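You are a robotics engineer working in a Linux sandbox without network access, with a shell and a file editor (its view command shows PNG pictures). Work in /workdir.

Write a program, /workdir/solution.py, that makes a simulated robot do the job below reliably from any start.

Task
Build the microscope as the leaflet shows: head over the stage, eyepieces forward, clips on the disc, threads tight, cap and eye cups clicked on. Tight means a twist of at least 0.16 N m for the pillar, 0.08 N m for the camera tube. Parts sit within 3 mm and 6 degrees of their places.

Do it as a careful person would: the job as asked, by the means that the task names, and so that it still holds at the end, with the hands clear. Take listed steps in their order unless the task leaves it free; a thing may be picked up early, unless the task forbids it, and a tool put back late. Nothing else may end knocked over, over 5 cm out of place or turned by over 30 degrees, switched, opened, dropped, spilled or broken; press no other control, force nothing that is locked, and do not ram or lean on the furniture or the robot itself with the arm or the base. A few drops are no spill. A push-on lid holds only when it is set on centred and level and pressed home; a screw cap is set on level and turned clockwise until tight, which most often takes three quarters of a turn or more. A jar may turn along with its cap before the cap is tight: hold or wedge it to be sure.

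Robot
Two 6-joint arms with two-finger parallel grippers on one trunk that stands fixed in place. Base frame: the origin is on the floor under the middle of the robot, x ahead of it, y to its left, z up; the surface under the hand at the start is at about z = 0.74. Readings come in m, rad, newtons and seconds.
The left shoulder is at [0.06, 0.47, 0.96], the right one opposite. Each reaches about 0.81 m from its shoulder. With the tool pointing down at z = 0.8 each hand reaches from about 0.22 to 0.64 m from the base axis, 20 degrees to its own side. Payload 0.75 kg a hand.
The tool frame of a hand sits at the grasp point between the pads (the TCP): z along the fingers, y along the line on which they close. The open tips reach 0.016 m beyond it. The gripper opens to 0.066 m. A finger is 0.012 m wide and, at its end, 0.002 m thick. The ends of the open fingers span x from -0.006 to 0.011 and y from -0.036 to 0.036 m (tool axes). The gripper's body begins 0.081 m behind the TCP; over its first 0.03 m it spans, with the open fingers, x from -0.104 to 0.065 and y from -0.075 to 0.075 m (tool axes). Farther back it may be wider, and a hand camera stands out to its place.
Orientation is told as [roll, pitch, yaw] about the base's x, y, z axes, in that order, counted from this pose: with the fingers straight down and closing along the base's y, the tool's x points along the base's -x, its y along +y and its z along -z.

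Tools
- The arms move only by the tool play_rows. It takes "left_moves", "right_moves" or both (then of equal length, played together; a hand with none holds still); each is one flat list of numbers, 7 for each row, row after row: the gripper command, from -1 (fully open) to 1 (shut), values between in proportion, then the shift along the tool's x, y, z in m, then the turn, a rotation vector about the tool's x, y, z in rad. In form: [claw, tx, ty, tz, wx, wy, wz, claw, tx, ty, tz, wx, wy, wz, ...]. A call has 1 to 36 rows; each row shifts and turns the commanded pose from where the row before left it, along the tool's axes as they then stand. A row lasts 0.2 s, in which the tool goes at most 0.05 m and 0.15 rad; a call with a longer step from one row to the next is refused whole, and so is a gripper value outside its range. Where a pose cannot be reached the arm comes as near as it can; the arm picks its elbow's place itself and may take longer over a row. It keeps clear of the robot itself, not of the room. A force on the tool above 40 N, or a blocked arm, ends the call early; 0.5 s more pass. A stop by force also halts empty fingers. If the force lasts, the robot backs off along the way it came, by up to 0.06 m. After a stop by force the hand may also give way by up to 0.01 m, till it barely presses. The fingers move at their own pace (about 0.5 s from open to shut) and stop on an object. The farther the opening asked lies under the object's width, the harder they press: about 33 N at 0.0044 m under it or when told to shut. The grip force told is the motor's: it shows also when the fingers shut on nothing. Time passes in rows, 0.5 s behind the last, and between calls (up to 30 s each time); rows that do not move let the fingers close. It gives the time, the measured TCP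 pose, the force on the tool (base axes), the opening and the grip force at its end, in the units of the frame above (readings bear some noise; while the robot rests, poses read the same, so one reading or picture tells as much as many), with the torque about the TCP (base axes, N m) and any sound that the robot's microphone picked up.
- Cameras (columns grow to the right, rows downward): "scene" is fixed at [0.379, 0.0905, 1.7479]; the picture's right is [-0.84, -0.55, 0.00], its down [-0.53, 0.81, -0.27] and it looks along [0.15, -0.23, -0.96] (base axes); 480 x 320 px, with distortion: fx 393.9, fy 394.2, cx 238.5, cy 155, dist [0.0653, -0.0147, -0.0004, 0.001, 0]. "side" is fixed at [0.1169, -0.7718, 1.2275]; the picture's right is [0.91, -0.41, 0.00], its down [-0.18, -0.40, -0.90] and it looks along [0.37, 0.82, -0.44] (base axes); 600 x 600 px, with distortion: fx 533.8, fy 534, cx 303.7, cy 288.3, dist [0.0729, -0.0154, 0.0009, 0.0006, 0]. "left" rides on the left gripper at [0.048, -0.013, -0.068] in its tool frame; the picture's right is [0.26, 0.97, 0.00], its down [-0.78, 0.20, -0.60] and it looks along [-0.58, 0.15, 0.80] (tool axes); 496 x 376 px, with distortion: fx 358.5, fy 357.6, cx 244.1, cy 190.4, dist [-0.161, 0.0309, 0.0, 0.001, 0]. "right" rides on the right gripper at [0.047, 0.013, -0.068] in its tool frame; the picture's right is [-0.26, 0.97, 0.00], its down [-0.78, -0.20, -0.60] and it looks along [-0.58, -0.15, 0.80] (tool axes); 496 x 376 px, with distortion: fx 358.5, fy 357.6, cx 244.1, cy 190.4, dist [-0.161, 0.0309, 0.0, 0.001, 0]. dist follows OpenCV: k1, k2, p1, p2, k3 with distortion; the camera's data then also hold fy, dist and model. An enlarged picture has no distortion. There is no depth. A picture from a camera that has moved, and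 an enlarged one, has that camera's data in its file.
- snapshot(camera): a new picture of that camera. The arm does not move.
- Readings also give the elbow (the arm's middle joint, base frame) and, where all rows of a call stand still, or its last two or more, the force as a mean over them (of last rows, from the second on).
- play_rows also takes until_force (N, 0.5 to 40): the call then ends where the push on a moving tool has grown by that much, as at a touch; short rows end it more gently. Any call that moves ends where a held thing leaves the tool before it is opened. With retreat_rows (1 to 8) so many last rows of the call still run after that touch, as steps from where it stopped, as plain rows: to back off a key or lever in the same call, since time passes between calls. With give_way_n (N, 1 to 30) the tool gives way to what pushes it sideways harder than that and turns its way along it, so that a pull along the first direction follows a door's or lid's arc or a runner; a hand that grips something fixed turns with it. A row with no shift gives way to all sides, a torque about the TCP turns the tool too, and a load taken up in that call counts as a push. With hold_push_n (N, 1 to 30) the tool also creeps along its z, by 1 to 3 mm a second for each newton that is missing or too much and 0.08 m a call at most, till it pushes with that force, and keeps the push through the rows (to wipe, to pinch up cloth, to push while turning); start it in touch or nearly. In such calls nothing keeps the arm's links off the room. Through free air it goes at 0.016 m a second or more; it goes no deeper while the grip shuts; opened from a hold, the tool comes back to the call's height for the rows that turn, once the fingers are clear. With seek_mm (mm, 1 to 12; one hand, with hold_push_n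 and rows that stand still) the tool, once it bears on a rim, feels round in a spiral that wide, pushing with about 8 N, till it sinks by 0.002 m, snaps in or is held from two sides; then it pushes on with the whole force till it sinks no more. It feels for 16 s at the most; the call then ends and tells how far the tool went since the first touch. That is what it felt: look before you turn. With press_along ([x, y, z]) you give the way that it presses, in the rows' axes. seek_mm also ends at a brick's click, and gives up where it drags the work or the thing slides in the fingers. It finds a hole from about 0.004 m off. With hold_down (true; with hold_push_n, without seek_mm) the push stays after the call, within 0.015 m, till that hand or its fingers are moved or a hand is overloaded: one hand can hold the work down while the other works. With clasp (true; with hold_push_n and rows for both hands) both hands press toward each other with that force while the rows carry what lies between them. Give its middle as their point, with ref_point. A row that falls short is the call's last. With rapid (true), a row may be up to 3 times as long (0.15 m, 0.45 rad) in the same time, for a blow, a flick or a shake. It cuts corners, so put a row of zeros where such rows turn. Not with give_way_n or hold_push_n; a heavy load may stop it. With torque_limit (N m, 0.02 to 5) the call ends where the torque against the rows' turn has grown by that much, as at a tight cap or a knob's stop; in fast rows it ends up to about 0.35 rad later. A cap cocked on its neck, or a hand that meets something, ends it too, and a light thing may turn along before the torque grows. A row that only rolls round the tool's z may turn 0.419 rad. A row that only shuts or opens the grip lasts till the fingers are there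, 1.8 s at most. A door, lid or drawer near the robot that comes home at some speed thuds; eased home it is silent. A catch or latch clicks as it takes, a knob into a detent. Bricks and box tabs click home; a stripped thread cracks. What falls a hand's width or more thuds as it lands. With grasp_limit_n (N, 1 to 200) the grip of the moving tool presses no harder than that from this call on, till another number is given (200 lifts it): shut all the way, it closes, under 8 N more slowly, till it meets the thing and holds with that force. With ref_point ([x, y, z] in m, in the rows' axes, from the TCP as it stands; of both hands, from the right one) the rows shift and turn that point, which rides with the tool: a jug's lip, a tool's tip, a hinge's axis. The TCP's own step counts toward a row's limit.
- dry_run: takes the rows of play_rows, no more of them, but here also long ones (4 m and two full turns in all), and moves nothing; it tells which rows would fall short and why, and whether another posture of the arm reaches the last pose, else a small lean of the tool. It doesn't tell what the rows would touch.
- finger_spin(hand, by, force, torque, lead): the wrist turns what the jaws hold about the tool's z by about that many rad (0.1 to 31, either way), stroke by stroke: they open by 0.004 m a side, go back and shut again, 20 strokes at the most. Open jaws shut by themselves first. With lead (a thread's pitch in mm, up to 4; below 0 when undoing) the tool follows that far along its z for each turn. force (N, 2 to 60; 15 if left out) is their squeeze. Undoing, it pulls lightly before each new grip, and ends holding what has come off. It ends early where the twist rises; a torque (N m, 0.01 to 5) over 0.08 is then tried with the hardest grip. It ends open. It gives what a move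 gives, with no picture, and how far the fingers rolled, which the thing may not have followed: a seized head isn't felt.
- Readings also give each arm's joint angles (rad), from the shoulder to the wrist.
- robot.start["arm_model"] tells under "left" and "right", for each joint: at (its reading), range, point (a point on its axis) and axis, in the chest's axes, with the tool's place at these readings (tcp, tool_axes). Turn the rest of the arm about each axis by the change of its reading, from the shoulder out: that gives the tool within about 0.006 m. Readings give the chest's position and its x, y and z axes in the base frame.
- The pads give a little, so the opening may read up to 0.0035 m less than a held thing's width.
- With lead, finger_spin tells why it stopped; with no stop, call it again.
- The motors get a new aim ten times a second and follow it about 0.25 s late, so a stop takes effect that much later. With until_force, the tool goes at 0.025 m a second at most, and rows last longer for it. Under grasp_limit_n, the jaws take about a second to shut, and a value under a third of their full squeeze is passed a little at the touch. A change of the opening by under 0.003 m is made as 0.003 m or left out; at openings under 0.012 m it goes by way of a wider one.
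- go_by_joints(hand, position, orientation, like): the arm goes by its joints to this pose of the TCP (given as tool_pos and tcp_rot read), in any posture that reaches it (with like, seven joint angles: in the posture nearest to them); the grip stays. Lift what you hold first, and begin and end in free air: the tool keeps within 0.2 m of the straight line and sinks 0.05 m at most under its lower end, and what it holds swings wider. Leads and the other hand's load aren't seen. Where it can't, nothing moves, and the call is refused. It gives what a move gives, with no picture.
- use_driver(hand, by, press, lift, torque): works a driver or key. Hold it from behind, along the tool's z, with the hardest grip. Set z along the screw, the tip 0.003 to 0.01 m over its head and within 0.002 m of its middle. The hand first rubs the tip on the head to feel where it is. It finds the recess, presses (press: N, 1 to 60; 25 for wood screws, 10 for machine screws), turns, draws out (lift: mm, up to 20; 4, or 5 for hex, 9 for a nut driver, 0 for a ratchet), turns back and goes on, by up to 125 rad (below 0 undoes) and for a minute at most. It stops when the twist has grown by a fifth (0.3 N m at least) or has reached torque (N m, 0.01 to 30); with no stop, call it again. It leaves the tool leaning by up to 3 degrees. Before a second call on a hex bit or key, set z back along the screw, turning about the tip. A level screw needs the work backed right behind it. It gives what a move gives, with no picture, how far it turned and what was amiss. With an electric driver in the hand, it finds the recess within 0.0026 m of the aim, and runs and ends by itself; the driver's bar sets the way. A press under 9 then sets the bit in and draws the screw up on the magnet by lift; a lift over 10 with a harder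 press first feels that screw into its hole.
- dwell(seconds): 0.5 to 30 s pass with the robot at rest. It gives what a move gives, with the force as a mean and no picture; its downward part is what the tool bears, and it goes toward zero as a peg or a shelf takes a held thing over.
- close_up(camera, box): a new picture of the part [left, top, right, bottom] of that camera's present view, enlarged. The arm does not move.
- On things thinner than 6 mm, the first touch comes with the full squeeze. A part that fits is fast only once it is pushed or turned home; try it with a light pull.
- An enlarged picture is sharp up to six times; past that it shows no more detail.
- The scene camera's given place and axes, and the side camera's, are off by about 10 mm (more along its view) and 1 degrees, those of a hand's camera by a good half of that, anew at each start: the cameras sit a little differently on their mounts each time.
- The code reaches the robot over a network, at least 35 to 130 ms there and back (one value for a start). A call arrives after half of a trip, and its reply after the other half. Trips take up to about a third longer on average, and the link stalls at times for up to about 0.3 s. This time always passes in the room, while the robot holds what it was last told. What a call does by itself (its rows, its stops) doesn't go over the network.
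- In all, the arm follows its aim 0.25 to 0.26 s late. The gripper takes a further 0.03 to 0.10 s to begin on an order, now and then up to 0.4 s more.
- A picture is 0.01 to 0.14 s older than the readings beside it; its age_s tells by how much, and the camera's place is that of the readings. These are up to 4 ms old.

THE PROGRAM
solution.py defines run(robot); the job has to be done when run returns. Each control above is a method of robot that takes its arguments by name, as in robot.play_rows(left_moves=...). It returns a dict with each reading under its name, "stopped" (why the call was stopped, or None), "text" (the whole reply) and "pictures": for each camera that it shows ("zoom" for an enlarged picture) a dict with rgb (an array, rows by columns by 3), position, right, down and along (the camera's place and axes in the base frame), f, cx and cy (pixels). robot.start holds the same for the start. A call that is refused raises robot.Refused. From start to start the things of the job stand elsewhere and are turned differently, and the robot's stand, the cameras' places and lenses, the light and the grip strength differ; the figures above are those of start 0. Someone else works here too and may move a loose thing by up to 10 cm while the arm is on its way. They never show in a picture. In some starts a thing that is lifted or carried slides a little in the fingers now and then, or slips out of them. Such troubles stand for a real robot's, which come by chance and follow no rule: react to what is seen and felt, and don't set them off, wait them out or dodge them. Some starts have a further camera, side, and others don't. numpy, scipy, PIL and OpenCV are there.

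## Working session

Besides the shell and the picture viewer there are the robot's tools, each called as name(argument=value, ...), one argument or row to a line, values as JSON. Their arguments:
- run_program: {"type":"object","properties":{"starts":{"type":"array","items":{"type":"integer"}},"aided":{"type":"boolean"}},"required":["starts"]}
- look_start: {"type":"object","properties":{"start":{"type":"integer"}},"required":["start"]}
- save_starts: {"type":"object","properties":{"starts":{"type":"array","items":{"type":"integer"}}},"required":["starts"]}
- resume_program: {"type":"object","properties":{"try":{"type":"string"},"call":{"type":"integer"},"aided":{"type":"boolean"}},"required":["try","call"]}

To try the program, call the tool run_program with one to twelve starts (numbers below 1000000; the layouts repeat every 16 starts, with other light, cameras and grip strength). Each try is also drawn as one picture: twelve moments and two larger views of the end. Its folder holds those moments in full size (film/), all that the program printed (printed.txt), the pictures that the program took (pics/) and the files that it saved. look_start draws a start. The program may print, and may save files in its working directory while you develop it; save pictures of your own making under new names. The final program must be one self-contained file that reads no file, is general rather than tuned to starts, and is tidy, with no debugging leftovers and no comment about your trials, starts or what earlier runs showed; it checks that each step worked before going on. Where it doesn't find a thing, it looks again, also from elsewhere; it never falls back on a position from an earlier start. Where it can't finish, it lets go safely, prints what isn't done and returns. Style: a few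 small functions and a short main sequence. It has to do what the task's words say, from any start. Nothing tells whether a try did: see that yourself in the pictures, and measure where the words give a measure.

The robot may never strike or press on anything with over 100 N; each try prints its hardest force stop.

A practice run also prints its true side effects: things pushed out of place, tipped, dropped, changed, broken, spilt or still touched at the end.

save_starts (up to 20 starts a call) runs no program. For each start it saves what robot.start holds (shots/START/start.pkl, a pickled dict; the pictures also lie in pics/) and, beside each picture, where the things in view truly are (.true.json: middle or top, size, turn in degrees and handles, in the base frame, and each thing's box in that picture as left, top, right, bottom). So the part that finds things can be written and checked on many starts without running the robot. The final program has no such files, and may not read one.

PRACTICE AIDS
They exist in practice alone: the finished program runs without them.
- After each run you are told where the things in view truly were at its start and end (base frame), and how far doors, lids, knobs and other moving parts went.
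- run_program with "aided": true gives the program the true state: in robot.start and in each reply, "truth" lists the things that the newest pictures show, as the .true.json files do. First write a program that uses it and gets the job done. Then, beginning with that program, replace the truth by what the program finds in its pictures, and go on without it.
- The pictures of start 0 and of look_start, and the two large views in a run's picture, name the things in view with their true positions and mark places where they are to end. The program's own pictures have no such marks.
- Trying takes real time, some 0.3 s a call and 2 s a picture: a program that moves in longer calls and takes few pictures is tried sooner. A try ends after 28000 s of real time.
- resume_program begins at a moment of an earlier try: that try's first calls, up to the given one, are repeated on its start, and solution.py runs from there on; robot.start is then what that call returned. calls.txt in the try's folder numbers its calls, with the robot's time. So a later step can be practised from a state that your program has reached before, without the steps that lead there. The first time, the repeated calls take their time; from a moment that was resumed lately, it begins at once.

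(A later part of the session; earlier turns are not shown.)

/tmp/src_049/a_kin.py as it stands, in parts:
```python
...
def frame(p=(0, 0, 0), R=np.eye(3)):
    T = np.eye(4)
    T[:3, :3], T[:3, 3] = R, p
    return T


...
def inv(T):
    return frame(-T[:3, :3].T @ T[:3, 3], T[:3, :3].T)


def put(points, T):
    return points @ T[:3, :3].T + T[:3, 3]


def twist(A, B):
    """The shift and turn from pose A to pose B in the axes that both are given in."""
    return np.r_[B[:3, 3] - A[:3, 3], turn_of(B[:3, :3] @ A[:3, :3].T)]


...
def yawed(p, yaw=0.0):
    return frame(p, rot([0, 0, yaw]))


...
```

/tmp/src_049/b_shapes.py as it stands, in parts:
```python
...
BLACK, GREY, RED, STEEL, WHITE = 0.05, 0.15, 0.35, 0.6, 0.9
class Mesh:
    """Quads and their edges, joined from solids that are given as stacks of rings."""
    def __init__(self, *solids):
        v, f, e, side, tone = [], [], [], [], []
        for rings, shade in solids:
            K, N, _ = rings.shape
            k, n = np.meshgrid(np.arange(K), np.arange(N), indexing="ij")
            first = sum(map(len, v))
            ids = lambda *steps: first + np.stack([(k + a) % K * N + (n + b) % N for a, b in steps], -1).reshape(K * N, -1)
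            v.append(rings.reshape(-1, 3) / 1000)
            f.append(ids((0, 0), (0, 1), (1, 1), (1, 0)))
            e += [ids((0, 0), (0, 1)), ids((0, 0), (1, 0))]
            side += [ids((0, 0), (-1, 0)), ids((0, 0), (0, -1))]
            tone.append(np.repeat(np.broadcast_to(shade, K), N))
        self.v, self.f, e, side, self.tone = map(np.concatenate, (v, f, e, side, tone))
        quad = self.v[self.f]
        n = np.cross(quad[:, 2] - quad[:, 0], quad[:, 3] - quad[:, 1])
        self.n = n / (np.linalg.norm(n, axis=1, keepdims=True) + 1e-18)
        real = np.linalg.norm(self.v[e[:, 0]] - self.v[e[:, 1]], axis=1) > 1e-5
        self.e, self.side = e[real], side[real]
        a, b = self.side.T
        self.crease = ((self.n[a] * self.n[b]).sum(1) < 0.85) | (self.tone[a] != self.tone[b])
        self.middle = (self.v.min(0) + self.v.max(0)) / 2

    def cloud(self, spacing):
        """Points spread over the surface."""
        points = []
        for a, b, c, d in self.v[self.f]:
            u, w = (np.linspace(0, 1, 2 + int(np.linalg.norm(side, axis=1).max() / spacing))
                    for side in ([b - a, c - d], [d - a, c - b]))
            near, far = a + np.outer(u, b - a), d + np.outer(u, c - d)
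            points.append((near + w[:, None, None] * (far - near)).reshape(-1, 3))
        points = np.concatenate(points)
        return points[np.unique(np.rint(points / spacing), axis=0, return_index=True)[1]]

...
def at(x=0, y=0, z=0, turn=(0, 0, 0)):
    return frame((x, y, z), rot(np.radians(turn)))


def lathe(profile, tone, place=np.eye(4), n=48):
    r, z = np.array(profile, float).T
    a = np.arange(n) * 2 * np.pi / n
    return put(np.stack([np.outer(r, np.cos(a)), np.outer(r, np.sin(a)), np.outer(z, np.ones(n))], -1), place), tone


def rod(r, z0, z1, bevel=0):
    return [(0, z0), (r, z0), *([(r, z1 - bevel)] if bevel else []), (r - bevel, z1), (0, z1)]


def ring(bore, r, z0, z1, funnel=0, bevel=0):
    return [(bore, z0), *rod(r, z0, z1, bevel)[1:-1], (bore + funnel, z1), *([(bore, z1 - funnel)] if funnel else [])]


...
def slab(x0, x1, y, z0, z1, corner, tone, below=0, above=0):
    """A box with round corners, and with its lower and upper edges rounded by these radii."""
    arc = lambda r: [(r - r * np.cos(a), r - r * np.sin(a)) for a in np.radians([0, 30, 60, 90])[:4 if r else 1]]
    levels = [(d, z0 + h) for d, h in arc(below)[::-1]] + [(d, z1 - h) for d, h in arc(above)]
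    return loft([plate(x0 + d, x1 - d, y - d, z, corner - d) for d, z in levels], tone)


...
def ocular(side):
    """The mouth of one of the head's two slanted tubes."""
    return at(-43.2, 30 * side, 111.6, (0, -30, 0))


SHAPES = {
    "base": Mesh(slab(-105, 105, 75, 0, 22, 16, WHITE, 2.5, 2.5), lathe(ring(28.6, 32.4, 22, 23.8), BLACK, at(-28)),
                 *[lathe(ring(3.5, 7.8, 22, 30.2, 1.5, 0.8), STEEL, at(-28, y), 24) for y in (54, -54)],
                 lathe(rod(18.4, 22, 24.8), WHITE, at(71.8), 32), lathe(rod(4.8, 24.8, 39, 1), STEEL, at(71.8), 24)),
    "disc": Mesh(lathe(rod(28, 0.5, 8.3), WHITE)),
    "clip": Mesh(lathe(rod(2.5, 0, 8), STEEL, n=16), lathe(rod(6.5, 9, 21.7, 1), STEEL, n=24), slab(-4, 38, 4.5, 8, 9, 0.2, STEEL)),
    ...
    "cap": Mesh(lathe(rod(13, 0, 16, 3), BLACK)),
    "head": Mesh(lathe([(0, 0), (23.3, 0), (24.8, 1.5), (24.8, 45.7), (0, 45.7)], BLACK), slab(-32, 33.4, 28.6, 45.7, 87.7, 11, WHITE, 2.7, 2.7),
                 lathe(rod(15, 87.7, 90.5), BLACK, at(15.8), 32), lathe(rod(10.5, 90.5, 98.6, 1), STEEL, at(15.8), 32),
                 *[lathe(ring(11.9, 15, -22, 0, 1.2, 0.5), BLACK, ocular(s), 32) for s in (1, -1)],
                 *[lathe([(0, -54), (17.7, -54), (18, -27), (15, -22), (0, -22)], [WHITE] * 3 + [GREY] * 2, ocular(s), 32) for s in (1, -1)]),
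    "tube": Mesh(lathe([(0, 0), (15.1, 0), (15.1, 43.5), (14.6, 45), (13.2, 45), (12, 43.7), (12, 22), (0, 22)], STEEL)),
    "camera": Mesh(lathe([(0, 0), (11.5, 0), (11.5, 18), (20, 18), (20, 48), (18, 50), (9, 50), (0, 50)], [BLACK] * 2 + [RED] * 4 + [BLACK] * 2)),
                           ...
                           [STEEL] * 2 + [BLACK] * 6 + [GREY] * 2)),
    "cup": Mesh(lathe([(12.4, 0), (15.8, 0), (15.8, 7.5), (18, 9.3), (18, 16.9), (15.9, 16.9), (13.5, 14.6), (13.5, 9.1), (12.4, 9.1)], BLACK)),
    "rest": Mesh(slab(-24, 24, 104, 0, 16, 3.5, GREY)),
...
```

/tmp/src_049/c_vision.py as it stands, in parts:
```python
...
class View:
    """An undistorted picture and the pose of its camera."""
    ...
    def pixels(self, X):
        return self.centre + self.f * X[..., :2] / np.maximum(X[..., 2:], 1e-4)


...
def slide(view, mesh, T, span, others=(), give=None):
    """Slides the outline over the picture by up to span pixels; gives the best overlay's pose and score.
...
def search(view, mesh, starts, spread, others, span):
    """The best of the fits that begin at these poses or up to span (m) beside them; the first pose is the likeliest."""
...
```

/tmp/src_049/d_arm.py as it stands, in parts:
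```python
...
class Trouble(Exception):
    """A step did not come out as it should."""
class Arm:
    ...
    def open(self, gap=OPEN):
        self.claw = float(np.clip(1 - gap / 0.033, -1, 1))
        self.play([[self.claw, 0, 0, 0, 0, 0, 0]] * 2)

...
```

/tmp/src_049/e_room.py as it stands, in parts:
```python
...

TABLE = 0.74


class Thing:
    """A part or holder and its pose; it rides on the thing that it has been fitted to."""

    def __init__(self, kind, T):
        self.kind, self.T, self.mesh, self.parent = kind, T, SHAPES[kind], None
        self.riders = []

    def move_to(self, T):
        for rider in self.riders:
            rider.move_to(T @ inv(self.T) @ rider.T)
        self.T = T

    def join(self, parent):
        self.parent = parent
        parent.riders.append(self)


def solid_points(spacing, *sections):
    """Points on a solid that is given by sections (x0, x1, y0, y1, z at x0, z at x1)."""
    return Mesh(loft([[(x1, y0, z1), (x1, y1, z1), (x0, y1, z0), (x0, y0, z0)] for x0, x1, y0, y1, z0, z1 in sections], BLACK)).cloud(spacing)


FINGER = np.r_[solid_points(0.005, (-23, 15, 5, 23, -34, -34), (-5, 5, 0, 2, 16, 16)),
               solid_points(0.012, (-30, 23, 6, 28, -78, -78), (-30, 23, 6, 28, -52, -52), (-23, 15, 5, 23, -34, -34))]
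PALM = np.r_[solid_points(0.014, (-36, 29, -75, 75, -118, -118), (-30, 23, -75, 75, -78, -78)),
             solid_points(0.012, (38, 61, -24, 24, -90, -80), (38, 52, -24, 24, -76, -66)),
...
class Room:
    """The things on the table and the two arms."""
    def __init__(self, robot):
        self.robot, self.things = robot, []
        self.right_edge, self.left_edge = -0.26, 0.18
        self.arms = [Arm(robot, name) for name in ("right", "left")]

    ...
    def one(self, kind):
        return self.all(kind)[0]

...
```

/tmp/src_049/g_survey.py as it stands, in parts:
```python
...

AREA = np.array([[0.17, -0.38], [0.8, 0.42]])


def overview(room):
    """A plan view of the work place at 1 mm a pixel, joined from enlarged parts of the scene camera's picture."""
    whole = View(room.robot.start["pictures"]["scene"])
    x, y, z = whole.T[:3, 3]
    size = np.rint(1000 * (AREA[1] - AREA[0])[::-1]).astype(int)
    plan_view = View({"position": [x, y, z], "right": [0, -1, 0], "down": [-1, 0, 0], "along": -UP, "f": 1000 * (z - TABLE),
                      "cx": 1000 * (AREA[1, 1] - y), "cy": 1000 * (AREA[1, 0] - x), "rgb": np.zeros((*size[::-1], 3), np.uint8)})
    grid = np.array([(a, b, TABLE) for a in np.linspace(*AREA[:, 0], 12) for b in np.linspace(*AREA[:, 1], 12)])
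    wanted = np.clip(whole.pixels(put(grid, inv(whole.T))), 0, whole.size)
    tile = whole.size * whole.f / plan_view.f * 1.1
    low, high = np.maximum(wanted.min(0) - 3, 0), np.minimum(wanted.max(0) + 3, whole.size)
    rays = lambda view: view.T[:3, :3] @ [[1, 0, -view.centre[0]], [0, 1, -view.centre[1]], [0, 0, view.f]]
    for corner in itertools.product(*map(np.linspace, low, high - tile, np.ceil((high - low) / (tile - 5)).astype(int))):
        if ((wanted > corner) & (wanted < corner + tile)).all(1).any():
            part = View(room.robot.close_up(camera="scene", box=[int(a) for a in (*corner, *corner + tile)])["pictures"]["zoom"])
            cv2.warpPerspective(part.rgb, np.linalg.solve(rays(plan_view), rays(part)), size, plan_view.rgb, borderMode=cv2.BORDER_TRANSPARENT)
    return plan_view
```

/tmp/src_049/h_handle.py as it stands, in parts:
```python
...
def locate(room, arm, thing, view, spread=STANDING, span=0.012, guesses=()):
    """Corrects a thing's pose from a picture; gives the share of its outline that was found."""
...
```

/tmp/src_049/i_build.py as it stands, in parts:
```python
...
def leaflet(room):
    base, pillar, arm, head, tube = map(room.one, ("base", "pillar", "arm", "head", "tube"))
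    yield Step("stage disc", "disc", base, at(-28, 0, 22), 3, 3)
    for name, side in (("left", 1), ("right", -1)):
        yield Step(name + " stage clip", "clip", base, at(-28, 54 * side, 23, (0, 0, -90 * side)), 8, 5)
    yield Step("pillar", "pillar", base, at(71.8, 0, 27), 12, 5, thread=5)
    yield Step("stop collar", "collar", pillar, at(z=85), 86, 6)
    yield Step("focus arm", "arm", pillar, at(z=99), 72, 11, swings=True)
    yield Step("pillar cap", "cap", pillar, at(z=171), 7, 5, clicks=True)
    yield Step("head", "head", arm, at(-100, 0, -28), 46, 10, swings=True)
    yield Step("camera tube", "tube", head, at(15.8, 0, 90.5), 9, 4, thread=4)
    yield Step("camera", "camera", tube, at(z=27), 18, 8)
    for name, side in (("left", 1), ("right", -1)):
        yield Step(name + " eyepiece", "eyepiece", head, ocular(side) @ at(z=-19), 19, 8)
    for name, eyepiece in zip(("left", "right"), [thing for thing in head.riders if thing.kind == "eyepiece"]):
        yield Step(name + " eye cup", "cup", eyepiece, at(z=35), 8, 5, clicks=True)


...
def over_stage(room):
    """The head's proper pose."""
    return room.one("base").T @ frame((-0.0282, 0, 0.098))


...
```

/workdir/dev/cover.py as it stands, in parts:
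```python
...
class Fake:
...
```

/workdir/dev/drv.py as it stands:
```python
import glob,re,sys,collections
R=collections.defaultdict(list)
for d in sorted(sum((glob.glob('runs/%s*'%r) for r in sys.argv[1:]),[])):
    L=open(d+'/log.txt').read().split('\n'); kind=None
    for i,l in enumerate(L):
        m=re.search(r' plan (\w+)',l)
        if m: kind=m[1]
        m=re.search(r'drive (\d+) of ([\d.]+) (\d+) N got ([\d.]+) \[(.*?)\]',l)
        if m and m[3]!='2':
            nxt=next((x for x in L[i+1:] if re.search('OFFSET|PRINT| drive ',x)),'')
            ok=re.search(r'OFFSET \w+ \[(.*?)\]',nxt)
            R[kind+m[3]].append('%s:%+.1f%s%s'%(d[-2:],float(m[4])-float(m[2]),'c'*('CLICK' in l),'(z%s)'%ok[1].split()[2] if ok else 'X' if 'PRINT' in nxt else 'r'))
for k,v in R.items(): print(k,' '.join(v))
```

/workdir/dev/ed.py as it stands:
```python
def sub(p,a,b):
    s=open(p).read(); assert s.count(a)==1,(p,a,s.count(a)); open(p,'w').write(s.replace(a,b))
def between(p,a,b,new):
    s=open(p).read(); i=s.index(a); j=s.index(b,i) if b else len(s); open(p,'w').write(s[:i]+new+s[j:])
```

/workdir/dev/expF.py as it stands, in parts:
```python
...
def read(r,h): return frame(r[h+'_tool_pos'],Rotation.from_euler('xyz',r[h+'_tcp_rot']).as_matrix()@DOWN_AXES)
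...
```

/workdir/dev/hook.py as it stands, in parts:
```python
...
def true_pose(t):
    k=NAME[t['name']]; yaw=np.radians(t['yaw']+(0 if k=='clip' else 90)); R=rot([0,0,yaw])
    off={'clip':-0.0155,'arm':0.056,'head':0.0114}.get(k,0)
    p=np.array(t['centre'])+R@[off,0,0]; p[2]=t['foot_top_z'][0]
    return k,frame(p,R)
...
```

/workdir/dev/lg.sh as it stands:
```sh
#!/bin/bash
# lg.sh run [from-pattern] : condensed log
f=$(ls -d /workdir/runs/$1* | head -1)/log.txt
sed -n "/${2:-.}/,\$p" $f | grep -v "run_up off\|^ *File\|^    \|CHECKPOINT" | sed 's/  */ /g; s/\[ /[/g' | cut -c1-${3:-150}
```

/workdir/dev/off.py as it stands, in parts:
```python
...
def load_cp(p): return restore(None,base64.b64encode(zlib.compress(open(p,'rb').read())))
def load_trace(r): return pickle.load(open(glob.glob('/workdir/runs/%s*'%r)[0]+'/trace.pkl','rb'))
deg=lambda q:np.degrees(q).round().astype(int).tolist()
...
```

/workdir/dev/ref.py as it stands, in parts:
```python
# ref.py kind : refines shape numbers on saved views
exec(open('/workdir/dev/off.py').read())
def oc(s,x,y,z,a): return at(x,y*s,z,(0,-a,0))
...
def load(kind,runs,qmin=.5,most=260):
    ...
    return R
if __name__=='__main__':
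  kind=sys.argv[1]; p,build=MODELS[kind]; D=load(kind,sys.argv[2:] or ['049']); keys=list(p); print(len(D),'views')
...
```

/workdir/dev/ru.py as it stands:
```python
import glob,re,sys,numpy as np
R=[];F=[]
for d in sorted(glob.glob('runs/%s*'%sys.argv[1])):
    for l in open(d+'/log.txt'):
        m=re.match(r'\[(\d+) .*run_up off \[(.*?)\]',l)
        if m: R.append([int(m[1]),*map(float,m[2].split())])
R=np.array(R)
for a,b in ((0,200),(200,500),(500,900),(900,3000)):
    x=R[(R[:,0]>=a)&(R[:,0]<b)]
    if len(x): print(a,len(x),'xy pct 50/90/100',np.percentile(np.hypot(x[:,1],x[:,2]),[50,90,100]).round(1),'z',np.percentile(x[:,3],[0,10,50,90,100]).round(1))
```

```bash
cd /workdir; for s in 18 21; do bash dev/lg.sh 049_start$s 'STEP pillar' 140 | head -22; echo; done; bash dev/lg.sh 049_start22 'STEP head' 140 | head -42; bash dev/lg.sh 049_start19 'STEP right eyepiece' 140 | head -12
```

```text
[237 348s] ==== STEP pillar
[245 360s] NOT SEEN rest
[245 360s] plan pillar direct L60^ h0 [-18 69 34 -49 30 -123] [-44 58 52 63 32 102] cost 1.1 cpu 1.3
[248 369s] locate pillar v39 q0.53 [0.4 -1.6 -0. -0. 0. 0. ] at [740.4 154.4 748. ]
[250 371s] locate pillar v40 q0.60 [0.2 0.5 0.6 -0. 0. -0. ] at [740.7 155. 748.6]
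[259 379s] feed 8 miss [1.1 0.4 0.7] [-0.1 0. -0. ] F [-7.2 2.6 0.2]
[262 383s] hold pillar v41 q0.57 [1.1 0.4 -0.7 0.1 -0.4 -0. ] gap 21.3
[262 383s] route None cpu 4.9
[262 383s] route None cpu 5.1
[262 383s] route None cpu 4.9
[262 383s] PRINT pillar: no free way for the left arm
[267 427s] hold pillar v42 q0.54 [0.1 0.1 0.3 -0. 0. 0. ] gap 21.3
[272 433s] feed 4 miss [-1.2 -0.1 -1.6] [-0.3 -0. 0.2] F [1.2 -0.6 -1. ]
[278 438s] drive 6 of 8.0 2 N got 1.4 [-0.8 -1.9 -1.3 -0.4 0.5 0.8] F [2.3 1.9 4.8] 
[287 446s] NOT SEEN rest
[287 446s] plan pillar direct L60^ h0 [-12 36 109 -50 81 -32] [-44 61 53 69 30 95] cost 1.1 cpu 1.8
[290 454s] locate pillar v43 q0.50 [1.7 2.8 -0.2 0. 0. -0. ] at [279.6 261.3 739.8]
[292 456s] locate pillar v44 q0.54 [0.1 -0. -0.2 0.1 0.1 -0. ] at [279.7 261.3 739.6]
[301 465s] feed 8 miss [0.1 -0.4 -0. ] [-0.5 0.2 0.3] F [2. 0.5 0.8]
[304 469s] hold pillar v45 q0.24 [0. 0. 0. 0. 0. 0.] gap 21.3
[304 469s] PRINT pillar: the pillar is not in the hand
[307 476s] hold pillar v46 q0.30 [0. 0. 0. 0. 0. 0.] gap 22.0

[229 334s] ==== STEP pillar
[239 346s] NOT SEEN rest
[239 346s] plan pillar SPOT L60^ h0 [-28 67 45 -64 28 -99] [-61 60 60 -77 32 -81] cost 1.0 cpu 18.0
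[242 370s] locate pillar v40 q0.64 [0.5 -5.3 0.1 0. -0. 0. ] at [659.5 47.7 748.1]
[244 372s] locate pillar v41 q0.48 [1.7 0. 0.1 0. 0. 0. ] at [661.3 47.8 748.2]
[253 380s] feed 8 miss [-0.4 -0.3 0.4] [-0.6 0.1 -0.3] F [-4.4 2.3 1. ]
[256 384s] hold pillar v42 q0.47 [-1.1 3.1 0.4 0.3 -0.1 0. ] gap 21.2
[259 394s] hold pillar v43 q0.51 [-0.1 0.2 0.4 -0.4 0.1 0. ] gap 21.2
[262 398s] feed 2 miss [0.5 -0.5 -2.8] [-0.2 0.3 -0. ] F [-2.7 5.3 -1.1]
[269 403s] drive 7 of 8.0 2 N got 2.1 [4.2 -3.7 -1.5 -0.3 -0.9 0.2] F [-2.6 4.7 -0.9] 
[271 406s] plan pillar direct R60^ h0 [25 45 91 52 85 38] [46 61 52 -70 41 -89] cost 1.0 cpu 1.5
[275 420s] locate pillar v44 q0.62 [-4.3 5.1 -0. -0. 0. -0. ] at [298.2 -165.5 740. ]
[277 423s] locate pillar v45 q0.36 [-1.1 0.6 0.6 -0.1 0. 0. ] at [297.1 -164.8 740.6]
[286 430s] feed 8 miss [0.3 -0.3 0.4] [0.3 0.2 -0.5] F [1.6 -0.7 1.8]
[289 435s] hold pillar v46 q0.22 [0. 0. 0. 0. 0. 0.] gap 21.0
[289 435s] PRINT pillar: the pillar is not in the hand
[292 442s] hold pillar v47 q0.23 [0. 0. 0. 0. 0. 0.] gap 21.0
[297 448s] feed 4 miss [0.4 0.4 -2.3] [0.5 0.3 -0.1] F [-3.6 -1.6 -1.4]
[303 452s] drive 6 of 8.0 2 N got 3.7 [2. 0.6 -3.4 -0.2 0.2 -0.1] F [-5.3 -1.7 2.3] 
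[314 461s] MOVED pillar [411.7 -183.9 740. ] -> [414. -192. 740.] dyaw -179.8 tilt 0
[314 461s] NOT SEEN rest
[314 461s] plan pillar direct R60^ h0 [14 49 82 59 80 47] [46 61 52 -70 41 -89] cost 1.0 cpu 1.7

[804 1121s] ==== STEP head
[813 1129s] NOT SEEN rest
[813 1129s] plan head SPOT L15^ h0 [-40 55 58 11 53 138] [-70 42 83 18 50 97] cost 0.6 cpu 4.8
[817 1148s] locate head v105 q0.76 [-0.2 0.1 0.7 -0. -0. -0. ] at [509.2 126.7 740.7]
[819 1151s] locate head v106 q0.74 [0. -0.2 0.3 0. -0. -0.1] at [509.2 126.4 741. ]
[829 1160s] feed 9 miss [-1. 0.7 0.5] [0.4 0.3 0.1] F [-2.1 2. 1. ]
[833 1166s] hold head v107 q0.69 [0.2 -0. 0.2 -0.1 -0.3 -0.5] gap 57.9
[836 1172s] hold head v108 q0.65 [-0.1 -0. 0.1 -0.1 0. -0.2] gap 57.9
[838 1177s] feed 1 miss [1.9 -1.7 -2.9] [-0.3 -0.2 0.2] F [-0.1 -0.3 -3.6]
[844 1182s] drive 6 of 8.0 2 N got 2.4 [0.9 0.9 -1.9 -0.3 -0.3 -0. ] F [-2. 0.3 9.9] 
[846 1185s] plan head direct R35 h0 [80 57 59 -41 60 91] [48 51 52 -18 44 23] cost 1.9 cpu 5.2
[850 1208s] locate arm v109 q0.68 [-0.3 -0.6 -0.3 -0.1 -0.4 -0.2] at [609.1 -35.3 866.1]
[853 1213s] locate head v110 q0.67 [-2.8 0.1 -1.2 -0.1 -0.2 -0.1] at [257.9 49.4 738.8]
[855 1215s] locate head v111 q0.63 [0.3 0. 0.4 -0. -0.1 -0.1] at [258.2 49.4 739.3]
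[864 1223s] feed 8 miss [-0.3 -0.9 -1.2] [-0.2 -0.2 -0.3] F [0.9 -1.8 2.1]
[867 1229s] STOPPED play_rows stopped in row 6 (right hand): the held thing left the tool; the commanded pose is now the measured one
[867 1229s] PRINT head: the head slipped out of the fingers
[878 1239s] MOVED head [259.5 37.7 802.1] -> [278.4 35.8 740. ] dyaw -0.0 tilt 0
[878 1239s] NOT SEEN rest
[878 1239s] plan head direct R25^ h0 [75 55 60 -29 58 -100] [48 56 40 -11 58 -162] cost 3.3 cpu 5.2
[880 1250s] locate arm v112 q0.65 [-0. 0.7 0.5 0. 0. 0.1] at [609. -34.6 866.6]
[884 1262s] locate head v113 q0.64 [-0.3 -2.7 -0.2 -0. -0. 0.6] at [278.1 33. 739.8]
[886 1264s] locate head v114 q0.63 [0.3 -0.6 -0.2 -0. -0.1 -0.2] at [278.4 32.5 739.7]
[892 1270s] feed 5 miss [4.1 -8.7 -20.6] [-2.1 1. -0.8] F [-2.1 -1.5 9.7]
[892 1270s] PRINT head: the fingers did not get round the head
[902 1281s] NOT SEEN rest
[902 1281s] plan head direct R30 h0 [76 54 63 -36 57 85] [48 54 44 -14 52 20] cost 2.5 cpu 4.8
[904 1293s] locate arm v115 q0.67 [-0.1 0. -0.1 0. 0. -0. ] at [609. -34.6 866.5]
[907 1297s] locate head v116 q0.69 [-0.7 1.7 -0.7 -0.1 -0.1 1.9] at [277.6 34.2 738.9]
[909 1300s] locate head v117 q0.61 [0.1 -0.3 -0.1 -0.1 -0. -0.1] at [277.7 33.8 738.9]
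[917 1307s] feed 7 miss [0.3 -6. -15.2] [-1.3 1.2 -1.1] F [-2.1 -3.1 10. ]
[917 1307s] PRINT head: the fingers did not get round the head
[926 1314s] NOT SEEN rest
[926 1314s] plan head direct R35 h0 [77 54 65 -43 55 90] [48 51 52 -19 43 24] cost 1.8 cpu 4.6
[928 1325s] locate arm v118 q0.65 [-0.1 -0.1 -0.7 0.1 0.1 -0. ] at [608.9 -34.6 865.7]
[931 1332s] locate head v119 q0.41 [2.9 -1.9 0.2 0.1 0. 1.9] at [280.6 31.9 739.1]
[933 1334s] locate head v120 q0.62 [-1.9 1.4 -0.1 -0. -0.1 2.3] at [278.7 33.3 739. ]
[946 1345s] feed 12 miss [-1.9 -1.9 4.1] [-0.8 0.3 2. ] F [-0.4 -2.2 2.9]
[950 1351s] hold head v121 q0.12 [0. 0. 0. 0. 0. 0.] gap 57.9
[950 1351s] PRINT head: the head is not in the hand
[951 1355s] STOPPED play_rows stopped in row 4 (right hand): the held thing left the tool; the commanded pose is now the measured one
[951 1355s] PRINT head: the head slipped out of the fingers
[1139 1642s] ==== STEP right eyepiece
[1149 1655s] NOT SEEN rest
[1149 1655s] plan eyepiece direct R0 h999 [49 43 88 1 50 -17] [57 41 59 -30 72 8] cost 0.7 cpu 2.9
[1152 1666s] locate eyepiece v139 q0.54 [-0.5 -2.9 -0.2 0. -0. -0. ] at [334.5 -147.9 743.8]
[1154 1669s] locate eyepiece v140 q0.49 [0.1 -0.2 0.5 0. -0. 0. ] at [334.6 -148.1 744.3]
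[1163 1678s] feed 8 miss [-0.1 -0.3 -0.7] [0.3 -0.3 0.7] F [0.3 0.5 0.8]
[1165 1682s] STOPPED play_rows stopped in row 8 (right hand): the held thing left the tool; the commanded pose is now the measured one
[1165 1682s] PRINT right eyepiece: the eyepiece slipped out of the fingers
[1176 1691s] MOVED eyepiece [332.8 -149.2 774. ] -> [337. -141. 743.] dyaw -85.4 tilt 34
[1176 1691s] CRASH Traceback (most recent call last):
RuntimeError: toppled eyepiece
```

```bash
cd /workdir; sed -n '/STEP head/,$p' runs/049_start22/log.txt | grep "run_up\|feed" | cut -c1-100; python dev/ru.py 049 | tail -22; python dev/drv.py 049 | tail -30
```

```text
[818 1151s]  run_up off [ 1.3 -1.  -0.6] F [-4.3  2.6  0.8]
[829 1160s]  feed 9 miss [-1.   0.7  0.5] [0.4 0.3 0.1] F [-2.1  2.   1. ]
[835 1172s]  run_up off [-1.5  1.1 -4.9] F [ 0.5 -0.2 -4.4]
[837 1176s]  run_up off [-0.9  2.9 -4.4] F [-0.3 -0.5 -3.4]
[838 1177s]  feed 1 miss [ 1.9 -1.7 -2.9] [-0.3 -0.2  0.2] F [-0.1 -0.3 -3.6]
[854 1215s]  run_up off [-1.4 -1.9 -0.4] F [-0.1 -3.   0.5]
[864 1223s]  feed 8 miss [-0.3 -0.9 -1.2] [-0.2 -0.2 -0.3] F [ 0.9 -1.8  2.1]
[885 1264s]  run_up off [-0.3  6.2  5.9] F [-1.1 -4.1  0.9]
[892 1270s]  feed 5 miss [  4.1  -8.7 -20.6] [-2.1  1.  -0.8] F [-2.1 -1.5  9.7]
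[908 1300s]  run_up off [-1.6  4.   3.2] F [-1.  -3.7  1.4]
[917 1307s]  feed 7 miss [  0.3  -6.  -15.2] [-1.3  1.2 -1.1] F [-2.1 -3.1 10. ]
[932 1334s]  run_up off [-3.5  2.8  2.6] F [-0.8 -3.5  1.5]
[946 1345s]  feed 12 miss [-1.9 -1.9  4.1] [-0.8  0.3  2. ] F [-0.4 -2.2  2.9]
0 82 xy pct 50/90/100 [1.2 2.  3.2] z [-4.4 -2.2 -0.4  1.1  2.8]
200 83 xy pct 50/90/100 [1.3 2.7 7.1] z [-7.7 -2.6 -0.6  0.9  9.5]
500 78 xy pct 50/90/100 [1.8 3.8 6.2] z [-10.6  -5.2  -1.    3.4   5.9]
900 38 xy pct 50/90/100 [2.  4.4 7.7] z [-6.1 -3.5  0.2  3.4  7. ]
disc3 16:-0.5(z0.1) 17:-2.3(z1.6) 18:-1.5(z0.8) 19:-0.9(z0.2) 20:-0.7(z0.7) 21:-1.1(z0.4) 22:+0.0(z0.6) 23:-0.7(z-0.) 24:-2.7r 24:-3.4r 24:-3.2r 24:-3.1r 24:-2.9(z0.6) 25:-1.9(z1.3) 26:-2.0(z0.4) 31:-1.4(z0.8)
clip5 16:-1.4(z-0.3) 16:-7.1r 16:-7.1r 16:-6.8X 16:-2.5X 17:-9.0r 17:-6.4X 17:-0.4(z1.7) 17:-0.8(z0.1) 18:-8.4r 18:-0.9(z-0.2) 18:-0.5(z0.4) 19:-8.0r 19:-0.1(z-1.2) 19:+0.5(z-0.9) 20:-7.6r 20:-0.2(z-1.1) 20:-8.9r 20:-0.9(z-0.5) 21:-2.4(z1.6) 21:+0.0(z-1.9) 22:-7.8r 22:-1.2(z1.6) 22:+0.0(z-0.5) 23:-0.1(z-0.8) 23:+0.2(z-1.4) 24:+0.2(z-1.8) 24:-1.0(z-0.6) 25:-0.5(z-0.6) 25:-0.2(z-0.4) 26:+0.0(z-1.5) 26:-0.9(z-0.6) 31:+0.2(z-2.2) 31:-0.9(z-0.8)
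pillar5 18:+0.0(z4.6) 19:-7.2r 19:-6.5r 19:+0.9(z4.2) 20:+0.5(z4.5) 21:-0.5(z4.8) 22:+0.0(z5.5) 24:+0.0(z5.) 26:-0.6(z4.9)
collar6 18:+0.4(z-1.2) 19:+0.3(z-1.2) 20:+1.4(z-1.5) 21:+0.7(z-1.3) 22:+0.4(z-1.3)
arm11 19:-0.5(z-0.3) 20:+0.4(z-0.5) 21:+0.1(z-0.1) 22:-0.5(z0.2)
cap5 19:-0.1r 20:+1.6r 21:+0.1r 22:+0.1r
cap25 19:-4.3c(z0.2) 20:-2.0c(z-1.3) 21:+2.1c(z-0.7) 22:-1.3c(z-0.3)
head10 19:-1.1(z0.5) 20:-1.1(z1.5) 21:+0.4(z1.6)
tube4 19:+1.1(z0.8) 20:-2.6X 21:+1.4(z0.4)
camera8 19:-1.1(z-0.1) 21:-1.2(z1.8)
eyepiece8 19:-0.1(z-0.7) 21:+0.0(z-1.) 21:-1.1(z-0.7)
cup5 21:-1.2r
cup25 21:-2.8c(z1.4)
```

```bash
cd /workdir; cat dev/lib.py; cat > /tmp/e1.py <<'P'
exec(open('/workdir/dev/ed.py').read())
b='/workdir/src/b_shapes.py'
sub(b,'''slab(-105, 105, 75, 0, 22, 16, WHITE, 2.5, 2.5), lathe(ring(28.6, 32.4, 22, 23.8), BLACK, at(-28)),
                 *[lathe(ring(3.5, 7.8, 22, 30.2, 1.5, 0.8), STEEL, at(-28, y), 24) for y in (54, -54)],
                 lathe(rod(18.4, 22, 24.8), WHITE, at(71.8), 32), lathe(rod(4.8, 24.8, 39, 1), STEEL, at(71.8), 24)),''',
'''slab(-105, 105, 75, 0, 22, 16, WHITE, 3.3, 3.3), lathe(ring(28.5, 32.6, 22, 22.4), BLACK, at(-28)),
                 *[lathe(ring(3.3, 7.4, 22, 30.3, 0.6), STEEL, at(-28, y), 24) for y in (56, -56)],
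                 lathe(rod(18.7, 22, 24.8), WHITE, at(72), 32), lathe(rod(4.8, 24.8, 38.7, 1), STEEL, at(72), 24)),''')
sub(b,'at(-43.2, 30 * side, 111.6, (0, -30, 0))','at(-43.7, 30 * side, 111.9, (0, -30, 0))')
sub(b,'''(24.8, 45.7), (0, 45.7)], BLACK), slab(-32, 33.4, 28.6, 45.7, 87.7, 11, WHITE, 2.7, 2.7),
                 lathe(rod(15, 87.7, 90.5), BLACK, at(15.8), 32), lathe(rod(10.5, 90.5, 98.6, 1), STEEL, at(15.8), 32),''',
'''(24.8, 46), (0, 46)], BLACK), slab(-32.4, 33.3, 28.9, 46, 88, 12, WHITE, 2.7, 2.7),
                 lathe(rod(14.9, 88, 91.1), BLACK, at(15.3), 32), lathe(rod(10.6, 91.1, 99.1, 1), STEEL, at(15.3), 32),''')
sub(b,'(18, -27), (15, -22)','(18, -26.4), (15, -22)')
sub(b,'(15.1, 43.5), (14.6, 45), (13.2, 45), (12, 43.7)','(15.1, 42.7), (14.6, 44), (13.2, 44), (12, 42.7)')
sub(b,'[(12.4, 0), (15.8, 0), (15.8, 7.5), (18, 9.3), (18, 16.9)','[(12.4, 0), (16.2, 0), (16.2, 7.5), (18.2, 9.3), (18.2, 16.9)')
i='/workdir/src/i_build.py'
sub(i,'at(-28, 54 * side','at(-28, 56 * side'); sub(i,'at(71.8, 0, 27)','at(72, 0, 27)'); sub(i,'at(15.8, 0, 90.5), 9, 4, thread=4','at(15.3, 0, 91.1), 8.5, 4, thread=4'); sub(i,'at(z=27), 18','at(z=26), 18')
sub(i,'(-0.0282, 0, 0.098)','(-0.028, 0, 0.098)')
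P
python /tmp/e1.py; grep -n "tube" runs/049_start{19,20,21}/log.txt | grep -v run_up | cut -c1-170 | head -50
```

```text
import glob,sys
exec(''.join(open(f).read() for f in sorted(glob.glob('/workdir/src/*.py')))+open('/workdir/dev/hook.py').read())
runs/049_start19/log.txt:1:[4 5s] ['base', 'disc', 'clip', 'clip', 'collar', 'arm', 'head', 'eyepiece', 'eyepiece', 'camera', 'pillar', 'cap', 'cup', 'cup', 'tube', 'crad
runs/049_start19/log.txt:259:[798 1113s] ==== STEP camera tube
runs/049_start19/log.txt:261:[807 1120s] plan tube direct R40^ h0 [13 51 86 41 68 49] [  50   38   68  -31   44 -126] cost 1.0 cpu 1.3
runs/049_start19/log.txt:262:[810 1127s]  locate tube v95 q0.75 [ 0.3  0.3 -0.6  0.   0.  -0. ] at [ 408.3 -258.7  739.4]
runs/049_start19/log.txt:264:[812 1129s]  locate tube v96 q0.74 [-0.1 -0.4 -0.9 -0.   0.   0. ] at [ 408.2 -259.1  738.5]
runs/049_start19/log.txt:266:[824 1143s]  hold tube v97 q0.79 [-0.  -0.8  1.8 -0.1  0.5 -0. ] gap 29.1
runs/049_start19/log.txt:267:[826 1152s]  hold tube v98 q0.83 [ 0. -0. -0. -0. -0. -0.] gap 29.1
runs/049_start19/log.txt:271:[831 1158s]  hold tube v99 q0.80 [ 0.1  0.  -0.  -0.  -0.1  0. ] gap 29.1
runs/049_start19/log.txt:276:[845 1171s]  locate tube v100 q0.89 [ 0.5  0.4 -0.8  0.2  0.   0. ] at [496.2 -58.2 929. ]
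runs/049_start19/log.txt:277:[845 1171s] OFFSET tube [0.4 0.5 0.8 0.2 0.1 0. ]
runs/049_start19/log.txt:279:[847 1171s]   TRUE tube [495. -58. 930.] yaw 259.0 tilt 1 z [0.93, 0.975]
runs/049_start19/log.txt:347:[1021 1498s] CHECKPOINT camera_tube call 1021
runs/049_start19/log.txt:357:[1050 1542s]  locate tube v130 q0.83 [ 0.6 -1.3 -1.  -0.1  0.2 -0. ] at [495.5 -58.9 926.7]
runs/049_start19/log.txt:361:[1055 1547s]  locate tube v131 q0.00 [0. 0. 0. 0. 0. 0.] at [495.5 -58.9 926.7]
runs/049_start19/log.txt:364:[1075 1566s]  locate tube v132 q0.88 [ 0.1 -0.6 -0.   0.   0.   0. ] at [495.6 -59.5 926.7]
runs/049_start19/log.txt:368:[1077 1566s]   TRUE tube [495. -60. 927.] yaw 258.0 tilt 1 z [0.927, 0.972]
runs/049_start20/log.txt:1:[4 6s] ['base', 'disc', 'clip', 'clip', 'collar', 'arm', 'head', 'eyepiece', 'eyepiece', 'camera', 'pillar', 'cap', 'cup', 'cup', 'tube', 'crad
runs/049_start20/log.txt:282:[842 1107s] ==== STEP camera tube
runs/049_start20/log.txt:284:[851 1114s] plan tube direct R40^ h0 [19 50 90 30 67 37] [ 36  42  61  32  51 116] cost 1.0 cpu 1.5
runs/049_start20/log.txt:285:[854 1121s]  locate tube v101 q0.68 [ 0.5 -0.5 -1.7  0.  -0.  -0. ] at [ 367.5 -259.5  738.3]
runs/049_start20/log.txt:287:[856 1123s]  locate tube v102 q0.71 [-0.2 -0.2 -0.3  0.   0.  -0. ] at [ 367.3 -259.6  738. ]
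runs/049_start20/log.txt:289:[868 1135s]  hold tube v103 q0.70 [ 0.9 -1.   1.5 -0.1  0.3  0. ] gap 29.3
runs/049_start20/log.txt:290:[870 1140s]  hold tube v104 q0.74 [-0.1 -0.   0.1  0.   0.1  0. ] gap 29.3
runs/049_start20/log.txt:294:[877 1147s]  hold tube v105 q0.73 [-0.  -0.   0.1 -0.   0.1 -0. ] gap 29.3
runs/049_start20/log.txt:300:[892 1160s]  locate tube v106 q0.17 [0. 0. 0. 0. 0. 0.] at [493.4 -49.1 932.7]
runs/049_start20/log.txt:301:[892 1160s] PRINT camera tube: the tube is not on its seat
runs/049_start20/log.txt:302:[901 1167s] MOVED tube [493.4 -49.1 932.7] -> [ 479. -270.  735.] dyaw 53.9 tilt 90
runs/049_start20/log.txt:316:RuntimeError: toppled tube
runs/049_start20/log.txt:318:[901 1167s] PRINT CRASH RuntimeError('toppled tube')
runs/049_start21/log.txt:1:[4 5s] ['base', 'disc', 'clip', 'clip', 'collar', 'arm', 'head', 'eyepiece', 'eyepiece', 'camera', 'pillar', 'cap', 'cup', 'cup', 'tube', 'crad
runs/049_start21/log.txt:338:[866 1198s] ==== STEP camera tube
runs/049_start21/log.txt:340:[875 1203s] plan tube direct R40^ h0 [13 49 91 45 63 43] [ 33  40  64  26  41 138] cost 1.0 cpu 1.1
runs/049_start21/log.txt:341:[878 1210s]  locate tube v117 q0.73 [-2.9  4.9 -0.8  0.   0.  -0. ] at [ 399.1 -245.1  739.2]
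runs/049_start21/log.txt:343:[880 1212s]  locate tube v118 q0.43 [ 1.9 -1.5 -0.   0.   0.  -0. ] at [ 401.  -246.6  739.2]
runs/049_start21/log.txt:345:[892 1224s]  hold tube v119 q0.83 [ 0.6 -1.6  2.   0.   0.5  0. ] gap 29.0
runs/049_start21/log.txt:346:[894 1230s]  hold tube v120 q0.85 [-0.  0.  0.  0.  0.  0.] gap 29.0
runs/049_start21/log.txt:350:[900 1235s]  hold tube v121 q0.82 [ 0.  0. -0.  0. -0.  0.] gap 29.0
runs/049_start21/log.txt:355:[908 1243s]  hold tube v122 q0.84 [-0.  0.  0.  0.  0.  0.] gap 28.8
runs/049_start21/log.txt:360:[921 1254s]  locate tube v123 q0.87 [ 0.2  0.7 -1.   0.2  0.4  0. ] at [537.8 -77.4 929.6]
runs/049_start21/log.txt:361:[921 1254s] OFFSET tube [0.2 0.7 0.4 0.2 0.4 0. ]
runs/049_start21/log.txt:363:[923 1254s]   TRUE tube [536. -78. 930.] yaw -41.0 tilt 1 z [0.93, 0.975]
runs/049_start21/log.txt:420:[1085 1518s] CHECKPOINT camera_tube call 1085
runs/049_start21/log.txt:430:[1112 1548s]  locate tube v152 q0.81 [ 0.7  0.4 -1.3 -0.1 -0.   0. ] at [538.3 -79.  926.7]
runs/049_start21/log.txt:434:[1118 1553s]  locate tube v153 q0.00 [ 0.  0.  0.  0. -0. -0.] at [538.3 -79.  926.7]
runs/049_start21/log.txt:437:[1138 1571s]  locate tube v154 q0.17 [ 0.  0.  0.  0. -0. -0.] at [538.3 -79.  926.7]
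runs/049_start21/log.txt:441:[1140 1571s]   TRUE tube [536. -77. 927.] yaw -43.0 tilt 1 z [0.927, 0.972]
```

```bash
cd /workdir; cat > /tmp/e2.py <<'P'
exec(open('/workdir/dev/ed.py').read())
b='/workdir/src/b_shapes.py'
sub(b,'''        v, f, e, side, tone = [], [], [], [], []
''','''        self.solids, (v, f, e, side, tone) = solids, ([] for _ in range(5))
''')
sub(b,'''    def cloud(self, spacing):''','''    def placed(self, T):
        return [(put(rings / 1000, T) * 1000, tone) for rings, tone in self.solids]

    def cloud(self, spacing):''')
e='/workdir/src/e_room.py'
between(e,'class Thing:','def solid_points','''class Thing:
    """A part or holder and its pose; it rides on the holder that it stands in or on the part that it has been fitted to."""

    def __init__(self, kind, T):
        self.kind, self.T, self.mesh, self.parent, self.riders = kind, T, SHAPES[kind], None, []
        self.match = np.inf

    @property
    def fitted(self):
        return self.parent is not None and self.parent.kind not in HOLDERS

    def move_to(self, T):
        for rider in self.riders:
            rider.move_to(T @ inv(self.T) @ rider.T)
        self.T = T

    def join(self, parent):
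        if self.parent is not None:
            self.parent.riders.remove(self)
        if parent is not None:
            parent.riders.append(self)
        self.parent = parent


''')
sub(e,'TABLE = 0.74\n','''TABLE = 0.74
HOLDERS = {"rest": [("eyepiece", (0, y, 0.004), 0) for y in (-0.019, -0.079)] + [("clip", (0, y, 0.008), np.pi) for y in (0.04, 0.086)],
           "foot": [("pillar", (0, 0, 0.008), 0)], "cradle": [("camera", (0, 0, 0.002), 0)]}
''')
sub(e,'self.right_edge, self.left_edge = -0.26, 0.18','self.right_edge, self.left_edge, self.scene_error = -0.26, 0.18, 0.0')
g='/workdir/src/g_survey.py'
sub(g,'''    return plan_view
''','''    plan_view.T[2, 3] += room.scene_error
    return plan_view


def blank(view, thing):
    """Takes a thing that has been found out of the further search."""
    for rings, _ in thing.mesh.placed(inv(view.T) @ thing.T):
        hull = cv2.convexHull(view.pixels(rings.reshape(-1, 3)).astype(np.int32))
        cv2.fillConvexPoly(view.slopes, hull, (0, 0))
        cv2.polylines(view.slopes, [hull], True, (0, 0), 5)


def hunt(view, mesh, headings):
    """The best fit of a shape that stands anywhere on the table."""
    tiles = itertools.product(np.arange(0.25, 0.78, 0.12), np.arange(-0.28, 0.33, 0.12), [TABLE])
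    found = [slide(view, mesh, inv(view.T) @ yawed(p, np.radians(a)), 62, give=np.array([1, 1, 0])) for p in tiles for a in headings]
    spread = FLAT[:5] + [0.1 if len(headings) > 1 else 1e-4]
    T, quality = max((search(view, mesh, [T], spread, [], 0.006) for T, _ in sorted(found, key=lambda peak: -peak[1])[:6]),
                     key=lambda fitted: fitted[1])
    return view.T @ T, quality


def find(view, thing):
    """Searches the table for a thing with what it holds; tells whether it was found."""
    mesh = Mesh(*thing.mesh.solids, *(solid for rider in thing.riders if not rider.fitted for solid in rider.mesh.placed(inv(thing.T) @ rider.T)))
    for headings in [[0]] if thing.kind in ROUND else [range(-30, 31, 5), range(0, 360, 5)]:
        T, quality = hunt(view, mesh, headings)
        print('hunt',thing.kind,'%.2f'%quality)
        if quality > 0.45:
            thing.move_to(T)
            return True
    return False


def match(room, view, thing):
    return locate(room, None, thing, view, FLAT[:5] + [1e-4 if thing.kind in ROUND else 0.1])


def review(room):
    """Looks over the table, and searches it for each loose thing that is not seen as it was seen last."""
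    view, lost = overview(room), []
    for thing in room.things:
        if thing.parent is None and (thing.match == np.inf or match(room, view, thing) < thing.match - 0.1):
            lost.append(thing)
    for thing in room.things:
        if thing not in lost and thing.parent not in lost:
            blank(view, thing)
    for thing in lost:
        if find(view, thing):
            thing.match = match(room, view, thing)
            for part in (thing, *thing.riders):
                blank(view, part)
    return [thing for thing in room.things if thing.parent is None and thing.match == np.inf]


def survey(room):
    """Lists the things and finds them; the size of the base in the picture tells the scene camera's true height."""
    for kind in ("base", "rest", "head", "arm", "foot", "cradle", "disc", "tube", "collar", "cup", "cup", "cap"):
        holder = Thing(kind, frame((-1, 0, TABLE)))
        room.things.append(holder)
        for part, place, heading in HOLDERS.get(kind, ()):
            room.things.append(Thing(part, holder.T @ yawed(place, heading)))
            room.things[-1].join(holder)
    base, view = room.one("base"), overview(room)
    if find(view, base):
        locate(room, None, base, view, [0.02, 0.02, 0.05, 1e-4, 1e-4, 0.1])
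        room.scene_error = TABLE - base.T[2, 3]
    missing = review(room) and review(room)
    if missing:
        raise Trouble("not found: " + ", ".join(thing.kind for thing in missing))
    room.left_edge = max(0.18, room.one("head").T[1, 3] + 0.055)
    room.right_edge = min(thing.T[1, 3] for thing in room.things)
''')
sub(g,'''AREA = np.array([[0.17, -0.38], [0.8, 0.42]])
''','''AREA = np.array([[0.17, -0.38], [0.8, 0.42]])
FLAT = [0.02, 0.02, 1e-4, 1e-4, 1e-4, 0.1]
ROUND = set(SHAPES) - {"base", "rest", "head", "arm", "clip"}
''')
P
python /tmp/e2.py
cat > dev/sv.py <<'P'
# offline survey test: python dev/sv.py runprefix...
exec(open('/workdir/dev/off.py').read())
import builtins
def load_view(f):
    d=pickle.load(open(f[:-4]+'.pkl','rb')); T=d['T']
    v=View(dict(position=T[:3,3],right=T[:3,0],down=T[:3,1],along=T[:3,2],f=d['f'],cx=d['c'][0],cy=d['c'][1],rgb=cv2.imread(f)[:,:,::-1].copy())); return v,d
def report(room,d):
    tr=[true_pose(t) for t in d['truth']]; B=next(T for k,T in tr if k=='base'); A=B@inv(room.one('base').T); out=[]
    for t in room.things:
        c=[T for k,T in tr if k==t.kind]
        if c and not t.fitted:
            e=min((twist(A@t.T,T) for T in c),key=lambda e:np.linalg.norm(e[:3])); out.append('%s %.1f%s'%(t.kind[:3],1000*np.linalg.norm(e[:2]),'' if t.kind in ROUND else '/%.0f'%np.degrees(e[5])))
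    return ' '.join(out)
if __name__=='__main__':
  for r in sys.argv[1:]:
   for dd in sorted(glob.glob('/workdir/runs/%s*'%r)):
    f=sorted(glob.glob(dd+'/o*.png'))[0]; room=Room(Fake(0)); H=[]
    def overview(room):
        v,d=load_view(f); v.T[2,3]+=room.scene_error-d.get('err',0); return v
    def print(*a): H.append('%s %s'%(a[1][:3],a[2][1:]))
    t=time.time()
    try: survey(room)
    except Trouble as e: H.append(str(e))
    builtins.print(dd[-7:],'dz %.0f'%(1000*room.scene_error),'%.0fs'%(time.time()-t),' '.join(H),'\n   ',report(room,load_view(f)[1]),flush=True)
P
(python dev/sv.py 049_start1 049_start31 > /tmp/s1.txt 2>&1 &) ; timeout 560 python dev/sv.py 049_start2; cat /tmp/s1.txt
```

```text
start20 dz 8 26s bas .77 bas .87 res .60 hea .65 arm .66 foo .69 cra .78 dis .97 tub .65 col .75 cup .64 cup .62 cap .92 
    bas 0.0/0 eye 1.2 eye 0.7 cli 1.5/-1 cli 1.2/-1 hea 1.4/-0 arm 0.5/-1 pil 1.2 cam 1.1 dis 2.1 tub 1.6 col 1.5 cup 1.7 cup 2.6 cap 1.9
start21 dz 4 25s bas .85 bas .89 res .70 hea .66 arm .72 foo .64 cra .75 dis .85 tub .75 col .75 cup .68 cup .67 cap .95 
    bas 0.0/-0 eye 1.4 eye 1.6 cli 1.7/0 cli 2.6/0 hea 0.6/-0 arm 1.6/0 pil 1.6 cam 1.0 dis 0.8 tub 0.9 col 0.2 cup 1.0 cup 0.9 cap 0.5
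start22 dz 6 24s bas .79 bas .83 res .59 hea .60 arm .60 foo .55 cra .69 dis .98 tub .60 col .67 cup .58 cup .55 cap .55 
    bas 0.0/-0 eye 0.8 eye 0.3 cli 0.5/0 cli 0.4/0 hea 1.7/0 arm 1.1/-1 pil 1.3 cam 1.2 dis 1.0 tub 281.5 col 1.3 cup 2.8 cup 2.8 cap 447.8
start23 dz -8 24s bas .76 bas .83 res .63 hea .58 arm .64 foo .65 cra .70 dis .79 tub .57 col .66 cup .62 cup .60 cap .94 
    bas 0.0/-0 eye 1.6 eye 1.7 cli 2.6/0 cli 2.7/0 hea 0.7/1 arm 1.6/0 pil 1.9 cam 1.6 dis 1.4 tub 5.1 col 1.7 cup 3.8 cup 2.6 cap 2.6
start24 dz 23 25s bas .49 bas .87 res .63 hea .63 arm .68 foo .71 cra .73 dis .85 tub .61 col .75 cup .64 cup .61 cap .94 
    bas 0.0/-0 eye 1.3 eye 1.0 cli 1.3/-0 cli 1.1/-0 hea 1.8/-0 arm 0.5/-0 pil 1.4 cam 0.5 dis 2.1 tub 3.4 col 1.7 cup 0.4 cup 0.7 cap 1.7
start25 dz 2 25s bas .85 bas .86 res .69 hea .63 arm .67 foo .68 cra .76 dis .97 tub .63 col .76 cup .70 cup .66 cap .95 
    bas 0.0/0 eye 0.4 eye 0.9 cli 1.4/-1 cli 1.6/-1 hea 2.0/-0 arm 1.4/-1 pil 3.1 cam 1.9 dis 2.0 tub 1.2 col 1.2 cup 1.7 cup 3.2 cap 1.7
start26 dz 30 25s bas .48 bas .88 res .68 hea .66 arm .68 foo .73 cra .78 dis .85 tub .60 col .71 cup .68 cup .52 cap .96 
    bas 0.0/-0 eye 1.6 eye 2.3 cli 3.4/1 cli 2.9/1 hea 1.8/0 arm 2.4/0 pil 2.0 cam 2.2 dis 2.3 tub 653.1 col 133.9 cup 2.7 cup 61.3 cap 1.8
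start16 dz 2 24s bas .87 bas .88 res .72 hea .64 arm .67 foo .66 cra .79 dis .97 tub .69 col .70 cup .62 cup .60 cap .96 
    bas 0.0/-0 eye 1.2 eye 0.5 cli 1.7/-0 cli 1.3/-0 hea 1.4/-0 arm 1.2/-1 pil 1.2 cam 0.6 dis 1.7 tub 0.7 col 1.7 cup 1.9 cup 1.6 cap 1.3
start17 dz 24 24s bas .50 bas .81 res .66 hea .61 arm .63 foo .52 cra .69 dis .93 tub .65 col .74 cup .67 cup .45 cap .93 
    bas 0.0/-0 eye 2.0 eye 2.6 cli 3.7/-0 cli 3.3/-0 hea 2.2/0 arm 0.2/-0 pil 1.0 cam 2.0 dis 1.6 tub 2.5 col 186.6 cup 0.9 cup 121.8 cap 0.7
start18 dz 0 25s bas .84 bas .83 res .62 hea .60 arm .63 foo .67 cra .71 dis .88 tub .61 col .74 cup .60 cup .57 cap .79 
    bas 0.0/0 eye 1.2 eye 1.8 cli 2.1/0 cli 2.5/0 hea 0.2/0 arm 1.0/-0 pil 0.4 cam 1.2 dis 1.3 tub 4.0 col 1.4 cup 1.3 cup 2.0 cap 2.3
start19 dz 18 25s bas .60 bas .87 res .58 hea .65 arm .66 foo .67 cra .74 dis .85 tub .78 col .69 cup .59 cup .61 cap .90 
    bas 0.0/0 eye 0.9 eye 1.0 cli 1.8/-0 cli 1.6/-0 hea 0.8/0 arm 0.5/0 pil 0.5 cam 1.1 dis 1.2 tub 0.4 col 1.1 cup 0.6 cup 0.8 cap 1.1
start31 dz -21 25s bas .57 bas .86 res .69 hea .61 arm .70 foo .69 cra .75 dis .77 tub .82 col .71 cup .66 cup .62 cap .95 
    bas 0.0/0 eye 1.9 eye 1.4 cli 1.2/-0 cli 1.2/-0 hea 3.0/-0 arm 1.6/-1 pil 1.9 cam 2.0 dis 2.3 tub 1.2 col 2.5 cup 1.6 cup 2.0 cap 2.1
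```

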